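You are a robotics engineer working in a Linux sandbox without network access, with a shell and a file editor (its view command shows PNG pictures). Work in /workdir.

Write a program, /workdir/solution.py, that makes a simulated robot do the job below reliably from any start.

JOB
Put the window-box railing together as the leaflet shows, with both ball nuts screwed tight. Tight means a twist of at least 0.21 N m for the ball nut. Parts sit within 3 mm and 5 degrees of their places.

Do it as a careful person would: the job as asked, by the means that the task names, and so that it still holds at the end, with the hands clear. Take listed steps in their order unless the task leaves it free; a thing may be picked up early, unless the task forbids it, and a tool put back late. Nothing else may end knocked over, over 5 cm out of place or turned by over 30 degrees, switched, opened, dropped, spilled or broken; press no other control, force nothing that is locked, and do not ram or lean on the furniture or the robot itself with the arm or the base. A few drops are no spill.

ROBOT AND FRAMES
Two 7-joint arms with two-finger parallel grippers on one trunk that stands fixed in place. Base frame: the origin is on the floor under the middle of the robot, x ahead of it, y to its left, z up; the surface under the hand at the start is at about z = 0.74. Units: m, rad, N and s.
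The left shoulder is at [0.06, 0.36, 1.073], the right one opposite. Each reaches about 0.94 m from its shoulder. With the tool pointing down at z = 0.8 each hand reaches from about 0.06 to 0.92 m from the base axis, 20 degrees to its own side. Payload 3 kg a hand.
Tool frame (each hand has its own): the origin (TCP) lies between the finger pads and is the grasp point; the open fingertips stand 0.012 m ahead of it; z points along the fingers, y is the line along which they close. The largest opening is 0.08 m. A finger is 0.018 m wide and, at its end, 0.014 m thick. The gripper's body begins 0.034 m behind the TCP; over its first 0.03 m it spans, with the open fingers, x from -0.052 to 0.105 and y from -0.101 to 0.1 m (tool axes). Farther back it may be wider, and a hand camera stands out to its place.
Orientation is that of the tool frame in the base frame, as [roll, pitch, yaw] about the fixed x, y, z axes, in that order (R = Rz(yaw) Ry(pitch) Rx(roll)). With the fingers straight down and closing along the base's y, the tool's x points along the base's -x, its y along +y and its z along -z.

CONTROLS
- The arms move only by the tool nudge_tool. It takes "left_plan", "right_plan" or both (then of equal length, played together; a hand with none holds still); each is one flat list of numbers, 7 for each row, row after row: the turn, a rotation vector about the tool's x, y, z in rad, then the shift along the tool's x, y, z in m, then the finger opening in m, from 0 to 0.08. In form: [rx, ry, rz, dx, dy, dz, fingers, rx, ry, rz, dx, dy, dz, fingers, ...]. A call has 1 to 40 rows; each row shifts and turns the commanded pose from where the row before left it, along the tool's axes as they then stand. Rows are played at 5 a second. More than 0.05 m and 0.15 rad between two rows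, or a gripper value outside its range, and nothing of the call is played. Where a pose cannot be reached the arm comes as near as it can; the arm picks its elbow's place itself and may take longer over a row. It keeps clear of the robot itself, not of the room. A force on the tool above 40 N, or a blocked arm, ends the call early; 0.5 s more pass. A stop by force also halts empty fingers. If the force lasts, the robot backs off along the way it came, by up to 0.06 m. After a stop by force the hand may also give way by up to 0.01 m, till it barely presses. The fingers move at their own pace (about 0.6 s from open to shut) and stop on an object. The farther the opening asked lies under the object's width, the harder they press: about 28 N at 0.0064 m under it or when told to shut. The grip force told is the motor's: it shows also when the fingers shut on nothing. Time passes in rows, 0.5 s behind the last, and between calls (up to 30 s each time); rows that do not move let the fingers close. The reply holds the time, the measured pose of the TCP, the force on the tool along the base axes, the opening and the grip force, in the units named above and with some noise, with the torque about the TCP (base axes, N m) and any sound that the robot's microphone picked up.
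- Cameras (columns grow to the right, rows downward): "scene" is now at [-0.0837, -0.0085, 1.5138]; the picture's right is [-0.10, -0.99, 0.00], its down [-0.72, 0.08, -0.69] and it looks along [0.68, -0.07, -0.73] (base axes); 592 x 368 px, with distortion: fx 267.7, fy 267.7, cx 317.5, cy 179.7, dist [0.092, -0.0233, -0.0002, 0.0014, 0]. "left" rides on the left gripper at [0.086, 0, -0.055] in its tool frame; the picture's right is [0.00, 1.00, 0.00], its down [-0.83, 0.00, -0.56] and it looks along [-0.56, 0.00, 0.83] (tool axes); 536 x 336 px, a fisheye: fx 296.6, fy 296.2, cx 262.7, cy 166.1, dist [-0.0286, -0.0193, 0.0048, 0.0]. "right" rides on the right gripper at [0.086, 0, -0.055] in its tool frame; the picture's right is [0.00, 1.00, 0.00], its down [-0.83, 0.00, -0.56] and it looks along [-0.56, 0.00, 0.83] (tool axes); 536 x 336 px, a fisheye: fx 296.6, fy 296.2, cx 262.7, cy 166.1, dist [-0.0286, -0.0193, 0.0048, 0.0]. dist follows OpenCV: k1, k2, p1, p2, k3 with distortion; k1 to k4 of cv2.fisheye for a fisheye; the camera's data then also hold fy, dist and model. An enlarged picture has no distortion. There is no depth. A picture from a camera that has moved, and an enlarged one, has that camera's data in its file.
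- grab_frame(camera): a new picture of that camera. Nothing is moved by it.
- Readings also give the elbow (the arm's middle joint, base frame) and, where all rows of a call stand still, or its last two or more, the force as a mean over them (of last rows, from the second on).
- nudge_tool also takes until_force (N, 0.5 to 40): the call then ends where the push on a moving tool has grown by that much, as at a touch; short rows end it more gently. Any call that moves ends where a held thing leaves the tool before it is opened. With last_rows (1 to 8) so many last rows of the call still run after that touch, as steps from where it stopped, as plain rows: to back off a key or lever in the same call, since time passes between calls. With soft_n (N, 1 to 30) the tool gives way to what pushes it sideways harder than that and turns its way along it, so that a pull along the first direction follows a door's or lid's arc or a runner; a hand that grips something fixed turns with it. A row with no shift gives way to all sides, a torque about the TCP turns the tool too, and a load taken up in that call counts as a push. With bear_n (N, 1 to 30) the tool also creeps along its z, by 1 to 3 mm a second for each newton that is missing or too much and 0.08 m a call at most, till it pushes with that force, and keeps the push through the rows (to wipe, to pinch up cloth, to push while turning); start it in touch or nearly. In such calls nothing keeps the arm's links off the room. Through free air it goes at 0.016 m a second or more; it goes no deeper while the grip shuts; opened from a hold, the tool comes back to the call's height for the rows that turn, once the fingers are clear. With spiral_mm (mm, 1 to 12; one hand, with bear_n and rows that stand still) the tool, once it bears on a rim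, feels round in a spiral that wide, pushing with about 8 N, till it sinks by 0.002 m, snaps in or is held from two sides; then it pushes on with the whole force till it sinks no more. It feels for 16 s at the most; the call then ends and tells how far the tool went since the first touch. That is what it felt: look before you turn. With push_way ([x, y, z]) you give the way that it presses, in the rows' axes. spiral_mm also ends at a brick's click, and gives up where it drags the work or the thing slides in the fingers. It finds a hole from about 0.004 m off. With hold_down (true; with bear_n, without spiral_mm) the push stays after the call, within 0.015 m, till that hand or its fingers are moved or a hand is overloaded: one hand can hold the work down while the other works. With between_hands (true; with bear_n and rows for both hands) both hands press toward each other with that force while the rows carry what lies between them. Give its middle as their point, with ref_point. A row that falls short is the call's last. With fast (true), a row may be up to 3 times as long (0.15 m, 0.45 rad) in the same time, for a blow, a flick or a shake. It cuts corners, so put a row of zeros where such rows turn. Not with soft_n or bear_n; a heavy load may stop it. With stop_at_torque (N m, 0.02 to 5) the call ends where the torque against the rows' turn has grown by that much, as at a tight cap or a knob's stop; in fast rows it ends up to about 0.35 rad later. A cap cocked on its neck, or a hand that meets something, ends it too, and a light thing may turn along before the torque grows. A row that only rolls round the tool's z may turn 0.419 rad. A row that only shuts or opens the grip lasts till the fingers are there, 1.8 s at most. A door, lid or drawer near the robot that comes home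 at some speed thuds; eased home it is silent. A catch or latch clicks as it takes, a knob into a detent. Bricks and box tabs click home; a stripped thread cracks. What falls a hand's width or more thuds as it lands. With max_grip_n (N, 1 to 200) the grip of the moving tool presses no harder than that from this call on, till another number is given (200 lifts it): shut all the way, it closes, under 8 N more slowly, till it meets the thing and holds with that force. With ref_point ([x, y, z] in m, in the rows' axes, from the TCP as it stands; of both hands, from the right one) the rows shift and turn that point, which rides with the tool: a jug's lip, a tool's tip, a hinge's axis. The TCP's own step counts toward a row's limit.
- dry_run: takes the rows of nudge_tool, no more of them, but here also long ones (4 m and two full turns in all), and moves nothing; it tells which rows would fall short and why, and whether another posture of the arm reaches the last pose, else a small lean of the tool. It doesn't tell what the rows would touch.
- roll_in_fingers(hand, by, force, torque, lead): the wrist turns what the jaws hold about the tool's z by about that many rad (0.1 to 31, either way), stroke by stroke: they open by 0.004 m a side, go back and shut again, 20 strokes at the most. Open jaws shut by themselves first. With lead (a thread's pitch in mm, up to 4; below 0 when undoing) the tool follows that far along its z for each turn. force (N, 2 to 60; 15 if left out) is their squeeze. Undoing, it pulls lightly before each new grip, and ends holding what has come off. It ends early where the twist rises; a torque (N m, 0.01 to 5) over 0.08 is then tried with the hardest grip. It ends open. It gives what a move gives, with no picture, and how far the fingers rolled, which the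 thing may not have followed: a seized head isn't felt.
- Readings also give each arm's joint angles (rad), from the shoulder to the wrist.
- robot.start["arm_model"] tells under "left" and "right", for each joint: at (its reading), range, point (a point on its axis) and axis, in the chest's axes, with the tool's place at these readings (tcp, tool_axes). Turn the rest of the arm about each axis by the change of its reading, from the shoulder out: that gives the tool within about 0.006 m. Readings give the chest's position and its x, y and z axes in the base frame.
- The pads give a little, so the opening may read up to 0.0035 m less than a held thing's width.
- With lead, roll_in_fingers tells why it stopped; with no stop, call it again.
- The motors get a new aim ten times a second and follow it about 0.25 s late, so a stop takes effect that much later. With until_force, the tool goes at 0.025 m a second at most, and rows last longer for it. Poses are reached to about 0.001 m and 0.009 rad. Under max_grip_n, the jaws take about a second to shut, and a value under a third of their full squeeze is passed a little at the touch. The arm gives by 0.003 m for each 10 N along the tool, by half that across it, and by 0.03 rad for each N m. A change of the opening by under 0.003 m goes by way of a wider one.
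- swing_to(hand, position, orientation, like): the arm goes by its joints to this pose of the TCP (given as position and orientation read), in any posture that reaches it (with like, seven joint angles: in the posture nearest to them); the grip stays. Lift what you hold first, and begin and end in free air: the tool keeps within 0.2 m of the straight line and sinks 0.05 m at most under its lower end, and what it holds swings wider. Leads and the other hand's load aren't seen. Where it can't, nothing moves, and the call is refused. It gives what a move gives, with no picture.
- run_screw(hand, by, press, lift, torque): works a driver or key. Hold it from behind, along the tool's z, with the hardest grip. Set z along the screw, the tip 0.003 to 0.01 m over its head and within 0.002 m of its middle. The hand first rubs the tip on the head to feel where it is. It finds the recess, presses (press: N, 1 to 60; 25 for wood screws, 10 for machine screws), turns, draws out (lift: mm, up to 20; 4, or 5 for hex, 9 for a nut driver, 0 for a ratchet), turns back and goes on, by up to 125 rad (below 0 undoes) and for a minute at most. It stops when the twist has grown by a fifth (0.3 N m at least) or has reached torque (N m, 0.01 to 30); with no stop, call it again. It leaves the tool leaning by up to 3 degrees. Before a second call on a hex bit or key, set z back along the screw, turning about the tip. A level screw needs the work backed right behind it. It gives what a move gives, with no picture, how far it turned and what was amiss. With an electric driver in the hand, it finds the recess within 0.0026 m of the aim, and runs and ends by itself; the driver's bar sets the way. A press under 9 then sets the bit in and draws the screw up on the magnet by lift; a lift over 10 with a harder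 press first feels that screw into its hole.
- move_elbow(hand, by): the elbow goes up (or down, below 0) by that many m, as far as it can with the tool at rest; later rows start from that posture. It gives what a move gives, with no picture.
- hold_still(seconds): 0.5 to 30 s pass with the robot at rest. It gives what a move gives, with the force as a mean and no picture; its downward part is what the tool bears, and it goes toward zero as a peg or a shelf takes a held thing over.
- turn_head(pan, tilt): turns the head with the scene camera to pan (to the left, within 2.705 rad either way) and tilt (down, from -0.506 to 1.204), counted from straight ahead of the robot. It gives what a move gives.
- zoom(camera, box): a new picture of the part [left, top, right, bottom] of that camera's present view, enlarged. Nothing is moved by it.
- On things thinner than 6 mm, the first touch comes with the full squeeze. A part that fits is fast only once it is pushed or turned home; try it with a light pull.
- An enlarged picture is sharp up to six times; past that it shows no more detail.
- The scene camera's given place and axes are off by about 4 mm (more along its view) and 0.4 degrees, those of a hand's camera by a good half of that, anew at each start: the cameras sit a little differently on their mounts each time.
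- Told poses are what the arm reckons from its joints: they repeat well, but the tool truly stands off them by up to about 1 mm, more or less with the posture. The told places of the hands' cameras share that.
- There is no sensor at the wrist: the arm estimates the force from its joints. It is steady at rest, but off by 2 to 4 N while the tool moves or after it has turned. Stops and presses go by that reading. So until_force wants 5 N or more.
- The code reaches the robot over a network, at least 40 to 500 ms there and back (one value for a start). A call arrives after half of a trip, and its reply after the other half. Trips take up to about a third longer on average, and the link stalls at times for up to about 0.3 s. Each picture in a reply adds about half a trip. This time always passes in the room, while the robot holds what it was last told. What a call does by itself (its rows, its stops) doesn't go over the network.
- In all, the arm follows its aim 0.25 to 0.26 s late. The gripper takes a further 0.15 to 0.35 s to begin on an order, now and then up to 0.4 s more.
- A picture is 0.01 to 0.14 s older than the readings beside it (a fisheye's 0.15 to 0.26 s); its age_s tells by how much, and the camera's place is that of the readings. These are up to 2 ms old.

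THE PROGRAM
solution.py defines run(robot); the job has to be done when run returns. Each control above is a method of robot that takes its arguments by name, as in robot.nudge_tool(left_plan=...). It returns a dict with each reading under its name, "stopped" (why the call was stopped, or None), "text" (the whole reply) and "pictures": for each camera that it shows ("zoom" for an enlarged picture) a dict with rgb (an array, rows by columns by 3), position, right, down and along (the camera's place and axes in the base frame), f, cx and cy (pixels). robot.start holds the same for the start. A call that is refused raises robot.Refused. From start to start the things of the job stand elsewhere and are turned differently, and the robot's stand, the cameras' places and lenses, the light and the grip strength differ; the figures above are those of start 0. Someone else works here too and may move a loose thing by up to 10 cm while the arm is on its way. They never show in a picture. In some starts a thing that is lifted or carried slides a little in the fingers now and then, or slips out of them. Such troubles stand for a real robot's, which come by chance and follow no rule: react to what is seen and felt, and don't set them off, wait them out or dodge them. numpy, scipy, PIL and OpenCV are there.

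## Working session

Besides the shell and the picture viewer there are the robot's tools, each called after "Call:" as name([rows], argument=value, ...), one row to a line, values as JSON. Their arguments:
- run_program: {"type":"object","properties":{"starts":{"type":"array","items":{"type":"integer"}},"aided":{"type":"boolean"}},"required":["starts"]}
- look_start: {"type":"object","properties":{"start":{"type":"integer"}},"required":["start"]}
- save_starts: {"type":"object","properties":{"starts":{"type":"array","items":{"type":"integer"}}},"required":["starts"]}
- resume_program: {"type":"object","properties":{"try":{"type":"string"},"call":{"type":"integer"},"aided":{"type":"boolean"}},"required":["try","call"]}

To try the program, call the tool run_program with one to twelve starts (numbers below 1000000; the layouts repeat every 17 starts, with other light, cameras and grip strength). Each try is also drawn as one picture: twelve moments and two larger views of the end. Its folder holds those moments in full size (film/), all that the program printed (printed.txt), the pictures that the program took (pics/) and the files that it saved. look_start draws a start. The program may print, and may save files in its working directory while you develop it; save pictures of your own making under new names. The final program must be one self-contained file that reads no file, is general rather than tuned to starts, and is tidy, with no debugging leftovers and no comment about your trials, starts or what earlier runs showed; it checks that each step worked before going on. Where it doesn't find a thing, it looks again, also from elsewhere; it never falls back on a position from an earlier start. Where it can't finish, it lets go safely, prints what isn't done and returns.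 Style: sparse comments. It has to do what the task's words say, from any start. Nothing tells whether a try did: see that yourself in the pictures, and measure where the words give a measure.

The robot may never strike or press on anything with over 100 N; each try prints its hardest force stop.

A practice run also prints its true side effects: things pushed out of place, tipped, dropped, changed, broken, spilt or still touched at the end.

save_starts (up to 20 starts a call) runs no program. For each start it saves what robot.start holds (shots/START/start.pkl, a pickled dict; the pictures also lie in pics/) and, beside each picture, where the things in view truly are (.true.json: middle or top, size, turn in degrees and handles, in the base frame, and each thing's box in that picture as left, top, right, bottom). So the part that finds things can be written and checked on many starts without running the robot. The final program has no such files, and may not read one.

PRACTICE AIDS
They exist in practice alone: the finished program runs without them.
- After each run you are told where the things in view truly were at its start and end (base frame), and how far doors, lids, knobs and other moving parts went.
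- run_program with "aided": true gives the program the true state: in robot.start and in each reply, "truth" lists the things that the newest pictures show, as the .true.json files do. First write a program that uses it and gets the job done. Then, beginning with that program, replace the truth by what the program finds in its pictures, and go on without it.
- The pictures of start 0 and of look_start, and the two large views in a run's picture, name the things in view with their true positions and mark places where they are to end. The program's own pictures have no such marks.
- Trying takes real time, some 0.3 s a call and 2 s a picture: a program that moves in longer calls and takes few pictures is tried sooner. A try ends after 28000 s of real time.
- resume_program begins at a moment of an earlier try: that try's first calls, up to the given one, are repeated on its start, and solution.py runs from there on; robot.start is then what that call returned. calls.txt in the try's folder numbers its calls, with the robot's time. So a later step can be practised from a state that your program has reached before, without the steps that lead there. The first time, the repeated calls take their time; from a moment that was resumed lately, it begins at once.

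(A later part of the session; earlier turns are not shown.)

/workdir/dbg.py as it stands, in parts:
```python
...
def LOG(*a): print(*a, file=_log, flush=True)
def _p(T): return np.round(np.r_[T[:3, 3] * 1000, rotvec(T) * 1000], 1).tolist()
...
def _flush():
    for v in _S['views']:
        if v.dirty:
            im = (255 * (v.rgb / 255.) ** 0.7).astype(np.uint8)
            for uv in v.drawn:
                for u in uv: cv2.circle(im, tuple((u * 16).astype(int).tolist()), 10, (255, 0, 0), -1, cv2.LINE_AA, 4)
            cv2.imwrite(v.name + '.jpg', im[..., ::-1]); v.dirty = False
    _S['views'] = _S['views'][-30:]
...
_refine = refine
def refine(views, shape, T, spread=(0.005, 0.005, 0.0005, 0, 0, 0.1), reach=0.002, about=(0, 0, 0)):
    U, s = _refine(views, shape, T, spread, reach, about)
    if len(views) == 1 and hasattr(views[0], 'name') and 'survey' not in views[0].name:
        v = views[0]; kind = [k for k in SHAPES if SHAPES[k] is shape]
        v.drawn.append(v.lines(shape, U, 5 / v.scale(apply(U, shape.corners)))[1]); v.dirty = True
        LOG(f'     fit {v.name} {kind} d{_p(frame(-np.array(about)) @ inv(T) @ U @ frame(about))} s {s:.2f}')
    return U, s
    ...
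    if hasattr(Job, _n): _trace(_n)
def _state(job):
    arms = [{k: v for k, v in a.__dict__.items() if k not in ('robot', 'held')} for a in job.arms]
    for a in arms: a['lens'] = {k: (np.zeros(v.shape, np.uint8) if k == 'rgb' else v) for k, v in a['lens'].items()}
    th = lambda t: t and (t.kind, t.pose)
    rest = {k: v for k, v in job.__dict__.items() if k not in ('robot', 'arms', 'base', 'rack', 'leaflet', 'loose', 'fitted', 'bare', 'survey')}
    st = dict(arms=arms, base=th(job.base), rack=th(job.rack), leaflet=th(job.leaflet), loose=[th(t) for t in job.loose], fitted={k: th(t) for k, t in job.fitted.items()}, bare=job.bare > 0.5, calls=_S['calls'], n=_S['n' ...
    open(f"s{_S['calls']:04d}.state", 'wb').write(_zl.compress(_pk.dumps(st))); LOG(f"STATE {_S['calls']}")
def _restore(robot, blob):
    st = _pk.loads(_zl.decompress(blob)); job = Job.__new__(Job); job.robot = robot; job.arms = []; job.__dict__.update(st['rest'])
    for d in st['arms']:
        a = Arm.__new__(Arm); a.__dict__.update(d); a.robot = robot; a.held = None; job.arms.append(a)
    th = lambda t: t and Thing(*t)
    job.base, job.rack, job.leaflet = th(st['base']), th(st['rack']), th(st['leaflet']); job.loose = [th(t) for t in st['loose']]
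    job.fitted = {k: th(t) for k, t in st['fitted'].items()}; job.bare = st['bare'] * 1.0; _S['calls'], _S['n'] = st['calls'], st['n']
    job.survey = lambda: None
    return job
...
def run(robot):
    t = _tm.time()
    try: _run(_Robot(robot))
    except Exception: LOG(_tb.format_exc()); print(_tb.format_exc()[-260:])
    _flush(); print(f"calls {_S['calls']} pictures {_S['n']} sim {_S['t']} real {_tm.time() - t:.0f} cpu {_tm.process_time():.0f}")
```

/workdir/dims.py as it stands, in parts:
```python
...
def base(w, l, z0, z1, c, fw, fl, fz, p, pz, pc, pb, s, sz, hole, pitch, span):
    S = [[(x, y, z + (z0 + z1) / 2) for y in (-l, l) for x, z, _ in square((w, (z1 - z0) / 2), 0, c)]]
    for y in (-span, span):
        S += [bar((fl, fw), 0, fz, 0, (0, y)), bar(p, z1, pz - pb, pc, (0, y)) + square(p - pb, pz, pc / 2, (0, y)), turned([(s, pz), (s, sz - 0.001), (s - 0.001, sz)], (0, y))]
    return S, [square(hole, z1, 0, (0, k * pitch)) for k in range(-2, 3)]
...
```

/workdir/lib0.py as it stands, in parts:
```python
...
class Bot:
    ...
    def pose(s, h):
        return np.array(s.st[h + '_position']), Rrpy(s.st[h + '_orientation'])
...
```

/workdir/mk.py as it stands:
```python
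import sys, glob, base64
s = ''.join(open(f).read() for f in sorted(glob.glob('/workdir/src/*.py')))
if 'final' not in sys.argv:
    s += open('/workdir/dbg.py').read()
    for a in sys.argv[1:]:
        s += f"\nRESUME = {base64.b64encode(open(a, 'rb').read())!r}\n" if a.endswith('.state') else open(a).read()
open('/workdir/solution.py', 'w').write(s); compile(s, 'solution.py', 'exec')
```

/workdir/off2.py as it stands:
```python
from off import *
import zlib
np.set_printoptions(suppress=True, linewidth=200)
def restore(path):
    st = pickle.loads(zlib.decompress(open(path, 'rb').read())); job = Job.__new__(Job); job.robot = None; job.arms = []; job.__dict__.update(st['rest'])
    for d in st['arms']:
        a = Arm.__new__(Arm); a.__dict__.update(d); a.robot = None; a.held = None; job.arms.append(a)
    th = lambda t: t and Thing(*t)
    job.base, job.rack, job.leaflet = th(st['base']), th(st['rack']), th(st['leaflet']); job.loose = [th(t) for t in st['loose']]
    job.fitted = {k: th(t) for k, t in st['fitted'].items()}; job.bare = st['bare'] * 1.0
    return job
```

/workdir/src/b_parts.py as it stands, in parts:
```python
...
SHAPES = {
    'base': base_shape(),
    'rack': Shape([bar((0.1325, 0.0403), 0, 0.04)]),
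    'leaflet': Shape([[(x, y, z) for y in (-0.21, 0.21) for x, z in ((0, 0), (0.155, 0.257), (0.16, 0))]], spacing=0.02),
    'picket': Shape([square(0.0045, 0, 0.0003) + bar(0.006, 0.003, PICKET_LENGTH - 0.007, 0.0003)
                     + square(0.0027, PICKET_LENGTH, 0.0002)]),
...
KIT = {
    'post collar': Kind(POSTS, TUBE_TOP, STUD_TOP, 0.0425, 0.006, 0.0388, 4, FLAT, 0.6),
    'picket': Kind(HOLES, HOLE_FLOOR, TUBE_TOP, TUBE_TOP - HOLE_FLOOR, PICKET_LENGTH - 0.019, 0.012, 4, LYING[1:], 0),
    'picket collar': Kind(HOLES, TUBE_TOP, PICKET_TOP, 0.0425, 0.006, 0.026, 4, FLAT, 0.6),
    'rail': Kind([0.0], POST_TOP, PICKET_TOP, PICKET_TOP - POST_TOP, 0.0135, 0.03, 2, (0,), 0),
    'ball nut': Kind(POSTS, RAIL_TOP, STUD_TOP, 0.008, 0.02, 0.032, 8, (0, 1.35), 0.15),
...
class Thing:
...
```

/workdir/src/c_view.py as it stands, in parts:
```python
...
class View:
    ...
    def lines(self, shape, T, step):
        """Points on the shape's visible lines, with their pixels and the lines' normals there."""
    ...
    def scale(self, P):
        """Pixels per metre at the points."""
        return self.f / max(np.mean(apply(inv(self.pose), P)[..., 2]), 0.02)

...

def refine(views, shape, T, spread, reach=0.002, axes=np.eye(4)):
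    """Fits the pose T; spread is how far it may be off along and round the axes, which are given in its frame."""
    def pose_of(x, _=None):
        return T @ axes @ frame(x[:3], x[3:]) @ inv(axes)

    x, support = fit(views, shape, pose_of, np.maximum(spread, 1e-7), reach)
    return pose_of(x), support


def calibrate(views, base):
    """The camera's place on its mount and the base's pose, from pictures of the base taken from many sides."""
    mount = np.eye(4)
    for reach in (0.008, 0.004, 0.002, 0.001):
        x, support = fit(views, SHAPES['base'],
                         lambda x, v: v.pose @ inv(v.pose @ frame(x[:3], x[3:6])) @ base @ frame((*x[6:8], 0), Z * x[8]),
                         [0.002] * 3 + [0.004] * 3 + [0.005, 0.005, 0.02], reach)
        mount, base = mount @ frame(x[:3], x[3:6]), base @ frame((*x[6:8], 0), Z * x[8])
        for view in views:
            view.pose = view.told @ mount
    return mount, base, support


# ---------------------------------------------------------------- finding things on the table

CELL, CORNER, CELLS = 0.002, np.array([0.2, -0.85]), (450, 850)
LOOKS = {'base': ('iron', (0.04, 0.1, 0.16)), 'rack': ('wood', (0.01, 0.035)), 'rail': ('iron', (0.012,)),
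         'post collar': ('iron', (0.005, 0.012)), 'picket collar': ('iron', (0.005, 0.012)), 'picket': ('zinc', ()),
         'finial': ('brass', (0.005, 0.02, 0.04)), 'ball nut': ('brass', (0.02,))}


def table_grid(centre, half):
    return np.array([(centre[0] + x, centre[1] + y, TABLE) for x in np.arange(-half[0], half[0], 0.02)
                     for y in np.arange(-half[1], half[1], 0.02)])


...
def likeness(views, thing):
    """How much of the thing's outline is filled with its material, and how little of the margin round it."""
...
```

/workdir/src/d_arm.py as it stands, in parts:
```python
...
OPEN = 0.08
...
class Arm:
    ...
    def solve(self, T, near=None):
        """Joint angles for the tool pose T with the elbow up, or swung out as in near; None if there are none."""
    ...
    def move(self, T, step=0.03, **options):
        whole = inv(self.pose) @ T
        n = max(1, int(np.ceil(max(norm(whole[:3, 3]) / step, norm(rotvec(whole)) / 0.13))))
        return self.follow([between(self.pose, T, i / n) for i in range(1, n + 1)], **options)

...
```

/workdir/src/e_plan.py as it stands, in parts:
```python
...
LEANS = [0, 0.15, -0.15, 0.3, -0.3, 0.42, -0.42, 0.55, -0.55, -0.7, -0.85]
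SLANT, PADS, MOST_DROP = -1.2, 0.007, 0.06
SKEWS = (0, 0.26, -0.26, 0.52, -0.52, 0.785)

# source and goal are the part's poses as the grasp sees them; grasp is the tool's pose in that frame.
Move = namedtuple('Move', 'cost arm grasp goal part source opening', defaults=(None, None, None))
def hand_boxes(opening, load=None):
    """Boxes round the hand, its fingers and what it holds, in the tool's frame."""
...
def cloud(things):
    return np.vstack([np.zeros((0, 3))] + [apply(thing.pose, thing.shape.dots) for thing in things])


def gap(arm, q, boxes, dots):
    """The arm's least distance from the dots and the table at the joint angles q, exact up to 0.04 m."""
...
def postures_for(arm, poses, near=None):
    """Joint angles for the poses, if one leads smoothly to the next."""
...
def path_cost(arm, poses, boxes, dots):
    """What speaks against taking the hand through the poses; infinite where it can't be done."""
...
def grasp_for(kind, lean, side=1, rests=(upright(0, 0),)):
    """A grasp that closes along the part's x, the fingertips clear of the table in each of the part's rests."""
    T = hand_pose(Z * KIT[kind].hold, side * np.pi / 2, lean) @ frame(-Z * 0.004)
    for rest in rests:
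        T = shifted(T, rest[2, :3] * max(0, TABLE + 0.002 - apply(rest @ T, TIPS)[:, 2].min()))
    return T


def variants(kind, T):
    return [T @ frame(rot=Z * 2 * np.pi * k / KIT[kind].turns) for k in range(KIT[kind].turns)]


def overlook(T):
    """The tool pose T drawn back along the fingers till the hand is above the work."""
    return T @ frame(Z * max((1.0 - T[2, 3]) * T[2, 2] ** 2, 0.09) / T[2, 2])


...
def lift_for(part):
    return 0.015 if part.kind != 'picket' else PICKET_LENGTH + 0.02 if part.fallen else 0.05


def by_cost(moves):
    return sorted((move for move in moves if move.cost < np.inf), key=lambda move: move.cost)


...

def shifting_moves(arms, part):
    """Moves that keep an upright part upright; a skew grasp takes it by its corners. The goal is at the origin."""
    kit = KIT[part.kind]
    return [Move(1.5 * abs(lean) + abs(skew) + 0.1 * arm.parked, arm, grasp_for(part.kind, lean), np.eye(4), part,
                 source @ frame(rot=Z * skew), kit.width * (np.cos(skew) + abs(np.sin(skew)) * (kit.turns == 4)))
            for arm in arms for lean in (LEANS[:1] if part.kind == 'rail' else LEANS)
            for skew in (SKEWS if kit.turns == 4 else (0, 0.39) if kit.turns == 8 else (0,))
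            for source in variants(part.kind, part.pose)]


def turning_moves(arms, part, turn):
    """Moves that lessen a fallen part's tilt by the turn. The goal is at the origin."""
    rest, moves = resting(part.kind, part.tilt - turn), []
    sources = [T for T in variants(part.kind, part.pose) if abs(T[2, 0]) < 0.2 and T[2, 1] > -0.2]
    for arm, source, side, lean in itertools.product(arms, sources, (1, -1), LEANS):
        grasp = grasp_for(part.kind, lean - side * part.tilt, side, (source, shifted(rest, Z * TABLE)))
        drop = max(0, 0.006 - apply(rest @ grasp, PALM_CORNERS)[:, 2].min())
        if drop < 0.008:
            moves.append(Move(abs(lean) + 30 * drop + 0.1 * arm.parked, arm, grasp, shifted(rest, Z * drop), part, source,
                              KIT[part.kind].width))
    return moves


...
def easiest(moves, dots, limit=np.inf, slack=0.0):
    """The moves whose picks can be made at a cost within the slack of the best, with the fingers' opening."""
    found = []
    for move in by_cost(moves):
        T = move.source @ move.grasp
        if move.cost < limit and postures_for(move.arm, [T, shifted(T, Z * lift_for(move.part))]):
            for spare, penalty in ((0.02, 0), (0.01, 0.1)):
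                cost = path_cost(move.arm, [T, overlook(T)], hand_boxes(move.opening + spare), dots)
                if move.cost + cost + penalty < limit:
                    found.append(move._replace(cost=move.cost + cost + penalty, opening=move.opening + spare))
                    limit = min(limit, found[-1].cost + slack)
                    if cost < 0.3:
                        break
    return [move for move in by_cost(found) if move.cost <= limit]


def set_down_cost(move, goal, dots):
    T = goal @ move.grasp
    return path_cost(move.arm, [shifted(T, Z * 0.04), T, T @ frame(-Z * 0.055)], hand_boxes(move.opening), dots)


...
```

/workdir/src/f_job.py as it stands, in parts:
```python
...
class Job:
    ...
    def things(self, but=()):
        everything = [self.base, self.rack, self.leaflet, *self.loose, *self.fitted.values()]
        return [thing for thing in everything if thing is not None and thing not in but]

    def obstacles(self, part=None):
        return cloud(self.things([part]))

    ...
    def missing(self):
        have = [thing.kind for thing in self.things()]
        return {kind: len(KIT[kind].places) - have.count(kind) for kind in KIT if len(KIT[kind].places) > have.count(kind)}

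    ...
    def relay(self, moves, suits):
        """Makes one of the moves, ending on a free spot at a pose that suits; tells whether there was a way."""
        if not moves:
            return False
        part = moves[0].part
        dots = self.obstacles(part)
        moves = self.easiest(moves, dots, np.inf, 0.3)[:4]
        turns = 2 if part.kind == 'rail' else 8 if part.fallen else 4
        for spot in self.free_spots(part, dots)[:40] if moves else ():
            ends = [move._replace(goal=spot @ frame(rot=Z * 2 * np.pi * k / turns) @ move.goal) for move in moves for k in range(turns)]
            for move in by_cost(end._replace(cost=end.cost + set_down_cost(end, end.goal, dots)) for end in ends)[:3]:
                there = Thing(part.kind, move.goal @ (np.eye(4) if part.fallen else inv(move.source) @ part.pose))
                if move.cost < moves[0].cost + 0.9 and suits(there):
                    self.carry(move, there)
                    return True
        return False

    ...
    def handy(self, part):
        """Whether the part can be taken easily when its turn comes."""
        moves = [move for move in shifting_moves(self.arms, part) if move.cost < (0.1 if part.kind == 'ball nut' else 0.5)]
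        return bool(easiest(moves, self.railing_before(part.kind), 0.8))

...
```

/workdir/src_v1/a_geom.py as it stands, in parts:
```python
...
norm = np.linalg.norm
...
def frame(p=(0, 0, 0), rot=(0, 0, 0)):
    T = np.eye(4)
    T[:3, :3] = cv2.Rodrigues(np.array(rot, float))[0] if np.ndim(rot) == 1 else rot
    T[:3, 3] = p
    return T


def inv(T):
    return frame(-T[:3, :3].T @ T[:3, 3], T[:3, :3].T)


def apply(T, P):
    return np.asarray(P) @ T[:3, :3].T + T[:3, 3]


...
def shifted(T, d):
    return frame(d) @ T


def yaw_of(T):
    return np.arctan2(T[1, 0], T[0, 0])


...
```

```bash
cd /workdir && cat > t13.py <<'EOF'
from off2 import *
def why(job, moves, dots, n=400):
    rows = []
    for m in by_cost(moves)[:n]:
        T = m.source @ m.grasp
        qs = postures_for(m.arm, [T, shifted(T, Z * lift_for(m.part))]); q2 = postures_for(m.arm, [T, overlook(T)])
        if qs:
            g = [gap(m.arm, q, hand_boxes(m.opening + 0.01), dots) for q in q2] if q2 else None
            rows.append((m.arm.name[0], round(m.cost, 2), 'yaw', round(np.degrees(yaw_of(T))), 'z', T[:3, 2].round(2).tolist(), 'q', qs[0][3:].round(2).tolist(), g and np.round(g, 4).tolist()))
    return rows
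if __name__ == '__main__':
    job = restore(sorted(glob.glob(f'runs/01[79]_start{sys.argv[1]}/s*.state'))[0]); job.bad_grasps = []
    part = min(job.loose, key=lambda p: norm((p.middle - job.base.pose[:3, 3])[:2] - np.array(sys.argv[2:4], float)))
    print(part.kind, part.middle, np.degrees(yaw_of(part.pose)), 'leaflet', job.leaflet.pose[:3, 3], np.degrees(yaw_of(job.leaflet.pose)))
    print([(p.kind, (p.middle - part.middle).round(3)) for p in job.loose if norm(p.middle - part.middle) < 0.15])
    for r in why(job, shifting_moves(job.arms, part), job.obstacles(part), 600)[:40]: print(*r)
EOF
python3 t13.py 0 0.113 -0.105
```

```text
picket collar [ 0.8035175  -0.05434597  0.7484    ] 63.31508270658016 leaflet [ 0.92096312 -0.27052591  0.74      ] 0.390621052428337
[('finial', array([0.055, 0.057, 0.019])), ('picket collar', array([0., 0., 0.])), ('picket collar', array([0.021, 0.14 , 0.   ]))]
r 0.32 yaw 153 z [0.13, -0.07, -0.99] q [0.85, -0.14, 0.92, 0.96] [-0.0314, 0.0816]
r 0.32 yaw -117 z [0.07, 0.13, -0.99] q [0.89, 0.13, 0.89, -0.81] [-0.0482, 0.0837]
r 0.32 yaw -27 z [0.13, -0.07, -0.99] q [0.85, -0.14, 0.92, -2.18] [-0.0314, 0.0816]
r 0.55 yaw 153 z [0.26, -0.13, -0.96] q [1.02, -0.34, 0.75, 1.12] [-0.0323, 0.0671]
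r 0.55 yaw -117 z [0.13, 0.26, -0.96] q [1.07, 0.32, 0.69, -0.97] [-0.0637, 0.0536]
r 0.55 yaw -27 z [0.26, -0.13, -0.96] q [1.02, -0.34, 0.75, -2.02] [-0.0323, 0.0671]
r 0.58 yaw 168 z [0.15, -0.03, -0.99] q [0.91, -0.11, 0.86, 0.68] [-0.0389, 0.0821]
r 0.58 yaw -102 z [0.03, 0.15, -0.99] q [0.8, 0.15, 0.96, -1.08] [-0.0418, 0.0826]
r 0.58 yaw 138 z [0.11, -0.1, -0.99] q [0.74, -0.16, 1.01, 1.22] [-0.0231, 0.0864]
r 0.58 yaw -132 z [0.1, 0.11, -0.99] q [0.94, 0.09, 0.84, -0.52] [-0.0525, 0.0875]
r 0.58 yaw -12 z [0.15, -0.03, -0.99] q [0.91, -0.11, 0.86, -2.46] [-0.0389, 0.0821]
r 0.58 yaw -42 z [0.11, -0.1, -0.99] q [0.74, -0.16, 1.01, -1.92] [-0.0231, 0.0864]
l 0.63 yaw 153 z [0.36, -0.18, -0.91] q [0.88, -0.04, 0.52, 0.07] [0.0, 0.057]
l 0.63 yaw -27 z [0.36, -0.18, -0.91] q [0.88, -0.04, 0.52, -3.07] [0.0015, 0.057]
r 0.73 yaw 153 z [0.36, -0.18, -0.91] q [1.1, -0.54, 0.67, 1.29] [-0.0286, 0.057]
r 0.73 yaw -117 z [0.18, 0.36, -0.91] q [1.16, 0.53, 0.58, -1.15] [-0.0606, 0.0329]
r 0.73 yaw -27 z [0.36, -0.18, -0.91] q [1.1, -0.54, 0.67, -1.85] [-0.0286, 0.057]
r 0.81 yaw 168 z [0.29, -0.06, -0.96] q [1.11, -0.29, 0.64, 0.83] [-0.0428, 0.0601]
r 0.81 yaw -102 z [0.06, 0.29, -0.96] q [0.97, 0.35, 0.82, -1.24] [-0.0558, 0.0612]
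r 0.81 yaw 138 z [0.22, -0.2, -0.96] q [0.89, -0.35, 0.9, 1.37] [-0.0179, 0.0792]
r 0.81 yaw -132 z [0.2, 0.22, -0.96] q [1.14, 0.24, 0.59, -0.65] [-0.0576, 0.0527]
r 0.81 yaw -12 z [0.29, -0.06, -0.96] q [1.11, -0.29, 0.64, -2.31] [-0.0428, 0.0601]
r 0.81 yaw 78 z [0.06, 0.29, -0.96] q [0.97, 0.35, 0.82, 1.9] [-0.0558, 0.0612]
r 0.81 yaw -42 z [0.22, -0.2, -0.96] q [0.89, -0.35, 0.9, -1.77] [-0.0179, 0.0792]
l 0.83 yaw 153 z [0.47, -0.23, -0.85] q [1.03, -0.07, 0.28, 0.11] [0.0, 0.0486]
l 0.83 yaw -27 z [0.47, -0.23, -0.85] q [1.03, -0.07, 0.28, -3.04] [0.0, 0.0486]
r 0.84 yaw -177 z [0.15, 0.01, -0.99] q [0.95, -0.07, 0.82, 0.39] [-0.0452, 0.0827]
r 0.84 yaw -146 z [0.12, 0.08, -0.99] q [0.96, 0.04, 0.81, -0.23] [-0.0529, 0.0849]
r 0.84 yaw 3 z [0.15, 0.01, -0.99] q [0.95, -0.07, 0.82, -2.75] [-0.0452, 0.0827]
r 0.84 yaw 34 z [0.12, 0.08, -0.99] q [0.96, 0.04, 0.81, -3.37] [-0.0529, 0.283]
l 0.89 yaw 168 z [0.4, -0.08, -0.91] q [0.84, -0.23, 0.57, 0.48] [0.0, 0.045]
l 0.89 yaw 138 z [0.31, -0.27, -0.91] q [0.86, 0.18, 0.55, -0.36] [0.0, 0.0755]
l 0.89 yaw -12 z [0.4, -0.08, -0.91] q [0.84, -0.23, 0.57, -2.66] [0.0, 0.045]
l 0.89 yaw -42 z [0.31, -0.27, -0.91] q [0.86, 0.18, 0.55, -3.5] [0.0, 0.0755]
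r 0.93 yaw 153 z [0.47, -0.23, -0.85] q [1.15, -0.78, 0.62, 1.5] [-0.0283, 0.0486]
r 0.93 yaw -117 z [0.23, 0.47, -0.85] q [1.21, 0.8, 0.51, -1.39] [-0.0579, 0.0215]
r 0.93 yaw -27 z [0.47, -0.23, -0.85] q [1.15, -0.78, 0.62, -1.64] [-0.0283, 0.0486]
r 0.93 yaw 63 z [0.23, 0.47, -0.85] q [1.21, 0.8, 0.51, 1.75] [-0.0579, 0.0215]
r 0.99 yaw 168 z [0.4, -0.08, -0.91] q [1.2, -0.5, 0.51, 1.01] [-0.045, 0.0451]
r 0.99 yaw -102 z [0.08, 0.4, -0.91] q [1.04, 0.54, 0.75, -1.39] [-0.0612, 0.047]
```

```bash
cd /workdir && cat > t14.py <<'EOF'
from t13 import *
job = restore(sorted(glob.glob(f'runs/019_start0/s*.state'))[0]); job.bad_grasps = []
part = min(job.loose, key=lambda p: norm((p.middle - job.base.pose[:3, 3])[:2] - (0.113, -0.105)))
job.loose = [p for p in job.loose if p is part or norm(p.middle - part.middle) > 0.15]
print(job.handy(part))
for r in why(job, shifting_moves(job.arms, part), job.obstacles(part), 900):
    if r[-1] and r[-1][0] > -0.001: print(*r)
m = [m for m in shifting_moves(job.arms, part) if m.arm.name == 'left' and abs(m.cost - 0.63) < 0.01 and m.arm.solve(m.source @ m.grasp) is not None]
for m in m:
    q = m.arm.solve(m.source @ m.grasp)
    print([(t.kind, round(gap(m.arm, q, hand_boxes(m.opening + 0.01), cloud([t])), 4)) for t in job.things([part])][:3], path_cost(m.arm, [m.source @ m.grasp, overlook(m.source @ m.grasp)], hand_boxes(m.opening + 0.01), job.obstacles(part)))
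EOF
python3 t14.py | head -40
```

```text
False
l 0.63 yaw 153 z [0.36, -0.18, -0.91] q [0.88, -0.04, 0.52, 0.07] [0.0, 0.057]
l 0.63 yaw -27 z [0.36, -0.18, -0.91] q [0.88, -0.04, 0.52, -3.07] [0.0015, 0.057]
l 0.83 yaw 153 z [0.47, -0.23, -0.85] q [1.03, -0.07, 0.28, 0.11] [0.0, 0.0486]
l 0.83 yaw -27 z [0.47, -0.23, -0.85] q [1.03, -0.07, 0.28, -3.04] [0.0, 0.0486]
l 0.89 yaw 168 z [0.4, -0.08, -0.91] q [0.84, -0.23, 0.57, 0.48] [0.0, 0.045]
l 0.89 yaw 138 z [0.31, -0.27, -0.91] q [0.86, 0.18, 0.55, -0.36] [0.0, 0.0755]
l 0.89 yaw -12 z [0.4, -0.08, -0.91] q [0.84, -0.23, 0.57, -2.66] [0.0, 0.045]
l 0.89 yaw -42 z [0.31, -0.27, -0.91] q [0.86, 0.18, 0.55, -3.5] [0.0, 0.0755]
l 1.05 yaw -27 z [0.58, -0.29, -0.76] q [1.1, -0.24, 0.06, -2.89] [0.0, 0.0504]
l 1.08 yaw 168 z [0.51, -0.11, -0.85] q [0.98, -0.44, 0.37, 0.67] [0.0, 0.0306]
l 1.08 yaw 138 z [0.39, -0.35, -0.85] q [1.0, 0.34, 0.33, -0.51] [0.0, 0.0791]
l 1.08 yaw -12 z [0.51, -0.11, -0.85] q [0.98, -0.44, 0.37, -2.47] [0.0, 0.0306]
l 1.15 yaw -177 z [0.41, 0.02, -0.91] q [0.7, -0.35, 0.72, 0.82] [0.0, 0.0268]
l 1.15 yaw 124 z [0.23, -0.34, -0.91] q [0.76, 0.32, 0.66, -0.72] [0.0, 0.1012]
l 1.15 yaw 3 z [0.41, 0.02, -0.91] q [0.7, -0.35, 0.72, -2.32] [0.0, 0.0268]
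l 1.31 yaw -12 z [0.63, -0.13, -0.76] q [1.02, -0.85, 0.23, -2.1] [0.0, 0.0286]
l 1.35 yaw 124 z [0.29, -0.44, -0.85] q [0.92, 0.56, 0.48, -0.93] [0.0, 0.1119]
r 1.41 yaw -42 z [0.48, -0.43, -0.76] q [1.01, -0.92, 0.87, -1.32] [0.0, 0.0707]
l 1.53 yaw -12 z [0.74, -0.15, -0.66] q [0.96, -1.38, 0.19, -1.6] [0.0, 0.0249]
l 1.53 yaw -42 z [0.56, -0.5, -0.66] q [0.95, 1.36, 0.11, 1.69] [0.0, 0.0489]
l 1.57 yaw -56 z [0.36, -0.54, -0.76] q [0.98, 0.93, 0.38, 1.87] [0.0, 0.0565]
l 1.61 yaw 108 z [0.16, -0.5, -0.85] q [0.74, 0.61, 0.7, -1.2] [0.0, 0.1842]
l 1.61 yaw -72 z [0.16, -0.5, -0.85] q [0.74, 0.61, 0.7, 1.94] [0.0, 0.1935]
r 1.64 yaw -42 z [0.56, -0.5, -0.66] q [1.0, -1.1, 0.93, -1.18] [0.0, 0.0489]
l 1.79 yaw -56 z [0.41, -0.63, -0.66] q [0.97, 1.34, 0.35, 1.49] [0.0, 0.0165]
l 1.83 yaw -72 z [0.2, -0.61, -0.76] q [0.84, 0.9, 0.62, 1.68] [0.0, 0.047]
l 2.06 yaw -72 z [0.24, -0.71, -0.66] q [0.89, 1.2, 0.62, 1.42] [0.0, -0.0026]
[('base', np.float64(0.0)), ('rack', np.float64(0.0211)), ('leaflet', np.float64(0.0211))] inf
[('base', np.float64(0.0015)), ('rack', np.float64(0.035)), ('leaflet', np.float64(0.035))] inf
```

```bash
cd /workdir && python3 - <<'EOF'
s = open('src/e_plan.py').read()
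a = s.index("def shifting_moves"); b = s.index("def turning_moves")
s = s[:a] + '''def shifting_moves(arms, part):
    """Moves that keep a part upright, with the goal at the origin. The closing fingers may turn it or push it aside."""
    kit, moves = KIT[part.kind], []
    leans = LEANS[:1] if part.kind == 'rail' else LEANS
    skews = {2: (0,), 4: (0, 0.26, -0.26, 0.52, -0.52, 0.785), 8: (0, 0.39)}[kit.turns]
    for arm, lean, skew, aside in itertools.product(arms, leans, skews, (0, 0.017, -0.017)):
        width = kit.width * (np.cos(skew) + abs(np.sin(skew)) if kit.turns == 4 else 1) + 2 * abs(aside)
        cost, grasp = 1.5 * abs(lean) + abs(skew) + 40 * abs(aside) + 0.1 * arm.parked, grasp_for(part.kind, lean)
        moves += [Move(cost, arm, grasp, np.eye(4), part, source @ frame(rot=Z * skew) @ frame(X * aside), width)
                  for source in variants(part.kind, part.pose) if width <= OPEN - 0.01]
    return moves


''' + s[b:]
s = s.replace("SKEWS = (0, 0.26, -0.26, 0.52, -0.52, 0.785)\n", "")
s = s.replace('''                cost = path_cost(move.arm, [T, overlook(T)], hand_boxes(move.opening + spare), dots)
                if move.cost + cost + penalty < limit:
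                    found.append(move._replace(cost=move.cost + cost + penalty, opening=move.opening + spare))''',
'''                opening = min(move.opening + spare, OPEN)
                cost = path_cost(move.arm, [T, overlook(T)], hand_boxes(opening), dots)
                if move.cost + cost + penalty < limit:
                    found.append(move._replace(cost=move.cost + cost + penalty, opening=opening))''')
s = s.replace("T @ frame(-Z * 0.055)], hand_boxes(move.opening), dots)", "T @ frame(-Z * 0.055)],\n                     hand_boxes(KIT[move.part.kind].width + 0.012), dots)")
open('src/e_plan.py', 'w').write(s)
s = open('src/f_job.py').read()
s = s.replace("there = Thing(part.kind, move.goal @ (np.eye(4) if part.fallen else inv(move.source) @ part.pose))",
 "skew = 0 if part.fallen else yaw_of(inv(move.source) @ part.pose)\n                there = Thing(part.kind, move.goal @ frame(rot=Z * skew))")
open('src/f_job.py', 'w').write(s)

s = open('dbg.py').read()
a = s.index("def refine(views"); b = s.index("def _state")
s = s[:a] + '''def refine(views, shape, T, spread, reach=0.002, axes=np.eye(4)):
    U, s = _refine(views, shape, T, spread, reach, axes)
    import sys; who = sys._getframe(1).f_code.co_name; who = who if who[0] != '<' else sys._getframe(2).f_code.co_name
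    if len(views) <= 2 and all(hasattr(v, 'name') and 'survey' not in v.name for v in views):
        kind = [k for k in SHAPES if SHAPES[k] is shape][0]
        for v in views: v.drawn.append(v.lines(shape, U, 5 / v.scale(apply(U, shape.corners)))[1]); v.dirty = True
        LOG(f'     fit {views[0].name} {who} {kind} d{_p(inv(axes) @ inv(T) @ U @ axes)} s {s:.2f}' + (f' like {likeness(views, Thing(kind, U)):.2f}' if kind in KIT else ''))
    return U, s
def _th(t): return f'{t.kind} {np.round(t.middle, 4)} yaw {np.degrees(yaw_of(t.pose)):.0f} tilt {np.degrees(t.tilt):.0f}'
def _trace(name):
    f = getattr(Job, name)
    def g(self, *a, **k):
        if name == 'advance': _state(self)
        def mv(x):
            T = x.source @ x.grasp; U = None if x.goal is None else x.goal @ x.grasp
            return f'{_th(x.part)} {x.arm.name} cost {x.cost:.2f} open {x.opening:.3f} hand yaw {np.degrees(yaw_of(T)):.0f} z {T[:3, 2].round(2)}' + ('' if U is None else f' > yaw {np.degrees(yaw_of(U)):.0f} z {U[:3, 2].round(2)} at {np.round(x.goal[:3, 3], 3)}')
        d = [mv(x) if isinstance(x, Move) else _th(x) if isinstance(x, Thing) else x for x in a if isinstance(x, (Move, str, float, Thing))] if name not in ('insert', 'hang', 'set_down', 'put_back') else ''
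        LOG(name, *d); t = _tm.process_time(); before = list(self.loose)
        if name in ('carry', 'put_back', 'hang'): _N.append(f"{name}:{a[0].part.kind}{'(fallen)' * int(a[0].part.fallen)}")
        try: r = f(self, *a, **k)
        except Trouble as e:
            if name in ('advance', 'survey'): LOG('TROUBLE', e); print(f"#{_S['calls']} trouble:", e)
            raise
        if name == 'inspect': LOG('   ->', round(r[0], 2), _th(r[1]), r[1].pose[:3, 2].round(2))
        if name == 'seated': LOG('   ->', r and _th(r))
        if name == 'survey': LOG('  mounts', [_p(a.mount) for a in self.arms])
        if name in ('survey', 'look_round'):
            LOG('  missing', self.missing())
            for th in self.things() if name == 'survey' else [t for t in self.loose if t not in before]: LOG('  ', _th(th))
        return r
    setattr(Job, name, g)
_N = []
for _n in ('survey', 'look_round', 'take', 'insert', 'seated', 'set_down', 'advance', 'carry', 'put_back', 'hang', 'inspect', 'screw', 'lower', 'recover'): _trace(_n)
''' + s[b:]
s = s.replace("job.__dict__.update(st['rest'])", "job.bad_grasps, job.doubts, job.table = [], [], np.ones(CELLS, bool); job.__dict__.update(st['rest'])")
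s = s.replace("""_flush(); print(f"calls {_S['calls']}""", """_flush(); print(*_N, f"calls {_S['calls']}""")
open('dbg.py', 'w').write(s)
EOF
export OMP_NUM_THREADS=1 OPENBLAS_NUM_THREADS=1; (timeout 550 python3 t12.py 0 12 > /tmp/a.txt 2>&1 &) ; timeout 550 python3 t12.py 9 1 > /tmp/b.txt 2>&1; sleep 5; cat /tmp/a.txt /tmp/b.txt; python3 mk.py
```

```text
019_start0 [0.69 0.05] pocR0.9 pocR1.2 [fiL1.8 [ 0.17 -0.05]>[-0.15  0.27] t5] [picL1.8 [ 0.11 -0.1 ]>[-0.07  0.09] t13] [picL0.6 [0.13 0.04]>[-0.2   0.09] t16] [baR0.5 [ 0.   -0.24]>[-0.19 -0.15] t21] piL0.2 piL0.1 piL0.1 piL0.3 piL0.6 picL1.0 picL1.2 picR1.5 picR1.5 [picR0.8 [ 0.04 -0.31]>[-0.07  0.09] t34] picR1.4 raR0.2 baR0.0 baL0.1 fiL0.2 fiR0.4 fiR0.4 fiR0.4 fiL0.6 40s
019_start12 [ 0.69 -0.05] pocR1.0 [pocR1.1 [ 0.06 -0.26]>[-0.2   0.27] t4] pocR1.1 [picR2.5 [0.17 0.06]>[-0.15  0.27] t8] [fiR1.4 [ 0.13 -0.21]>[-0.2   0.13] t15] [picR0.4 [ 0.1 -0. ]>[-0.07 -0.08] t19] piL0.7 piL0.1 piL0.1 piL0.1 piL0.3 picL1.3 picL1.1 picR1.4 picR1.4 picR1.4 raR0.2 baR0.0 [baR0.0 [-0.   -0.47]>[-0.19 -0.08] t30] baL0.2 fiR0.3 fiR0.3 fiR0.4 fiR0.3 fiR0.5 34s
019_start9 [0.64 0.  ] pocL1.6 [pocR0.9 [-0.06 -0.26]>[-0.2   0.23] t5] pocL0.9 [picR2.5 [ 0.06 -0.25]>[-0.2   0.23] t15] [fiR1.1 [ 0.11 -0.25]>[-0.2   0.13] t20] [picL0.4 [0.1  0.04]>[-0.07  0.09] t24] [picL0.3 [0.16 0.04]>[-0.09 -0.12] t26] [picR0.1 [-0.06 -0.4 ]>[ 0.01 -0.43] t35] [fiR0.1 [-0.13 -0.32]>[-0.09 -0.22] t49] piL0.1 piL0.1 piL0.1 piL0.1 TROUBLE a picket is not to be found [] 67s
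019_start1 [ 0.69 -0.05] pocR1.0 [pocR1.8 [ 0.06 -0.24]>[-0.1   0.06] t4] pocR0.9 [picR1.7 [ 0.13 -0.14]>[-0.12  0.06] t12] [fiR0.5 [0.1  0.06]>[-0.04 -0.36] t16] [baR0.3 [ 0.12 -0.3 ]>[-0.19 -0.15] t20] piR0.5 piL0.2 piL0.1 piL0.1 piL0.0 picL1.3 picL1.4 picR1.3 picR1.0 picR1.5 raR0.2 baR0.0 baL0.2 fiR0.3 fiR0.3 fiR0.3 fiR0.3 fiR0.3 35s
```

```bash
cd /workdir && cat > t14.py <<'EOF'
from t13 import *
job = restore(sorted(glob.glob(f'runs/019_start9/s*.state'))[0]); job.bad_grasps = []
for a in job.arms: a.parked = True
print(job.leaflet.pose[:3, 3], job.base.pose[:3, 3])
for p in job.loose:
    if p.kind != 'picket': print(p.kind, (p.middle - job.base.pose[:3, 3]).round(3), job.handy(p), [round(m.cost, 2) for m in easiest(shifting_moves(job.arms, p), job.obstacles(p))])
EOF
python3 t14.py | head -40
```

```text
[ 0.86263917 -0.25924785  0.74      ] [0.64046961 0.00056186 0.74      ]
rail [-0.142 -0.008  0.007] True []
picket collar [-0.058 -0.402  0.008] True [np.float64(0.12)]
post collar [-0.202 -0.397  0.009] True [np.float64(0.39)]
picket collar [-0.183 -0.254  0.008] True [np.float64(0.23)]
picket collar [ 0.058 -0.247  0.008] False [np.float64(2.28)]
post collar [-0.062 -0.263  0.009] True [np.float64(0.73)]
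finial [ 0.108 -0.248  0.028] False [np.float64(1.03)]
picket collar [0.101 0.038 0.008] False [np.float64(0.4)]
finial [ 0.008 -0.296  0.028] True [np.float64(0.11)]
picket collar [0.155 0.042 0.008] False [np.float64(0.33)]
finial [ 0.132 -0.443  0.028] True [np.float64(0.1)]
ball nut [-0.102 -0.494  0.019] False [np.float64(0.1)]
ball nut [-0.14  -0.406  0.019] False [np.float64(0.16)]
finial [-0.133 -0.315  0.028] True [np.float64(0.11)]
finial [-0.205 -0.002  0.028] True [np.float64(0.15)]
```

```bash
cd /workdir && sed -i "s/if move.cost < (0.1 if part.kind == 'ball nut' else 0.5)/if move.cost < (0.15 if part.kind == 'ball nut' else 0.5)/" src/f_job.py && python3 mk.py && python3 -m pyflakes solution.py 2>/dev/null | head
```

```text
(no output)
```

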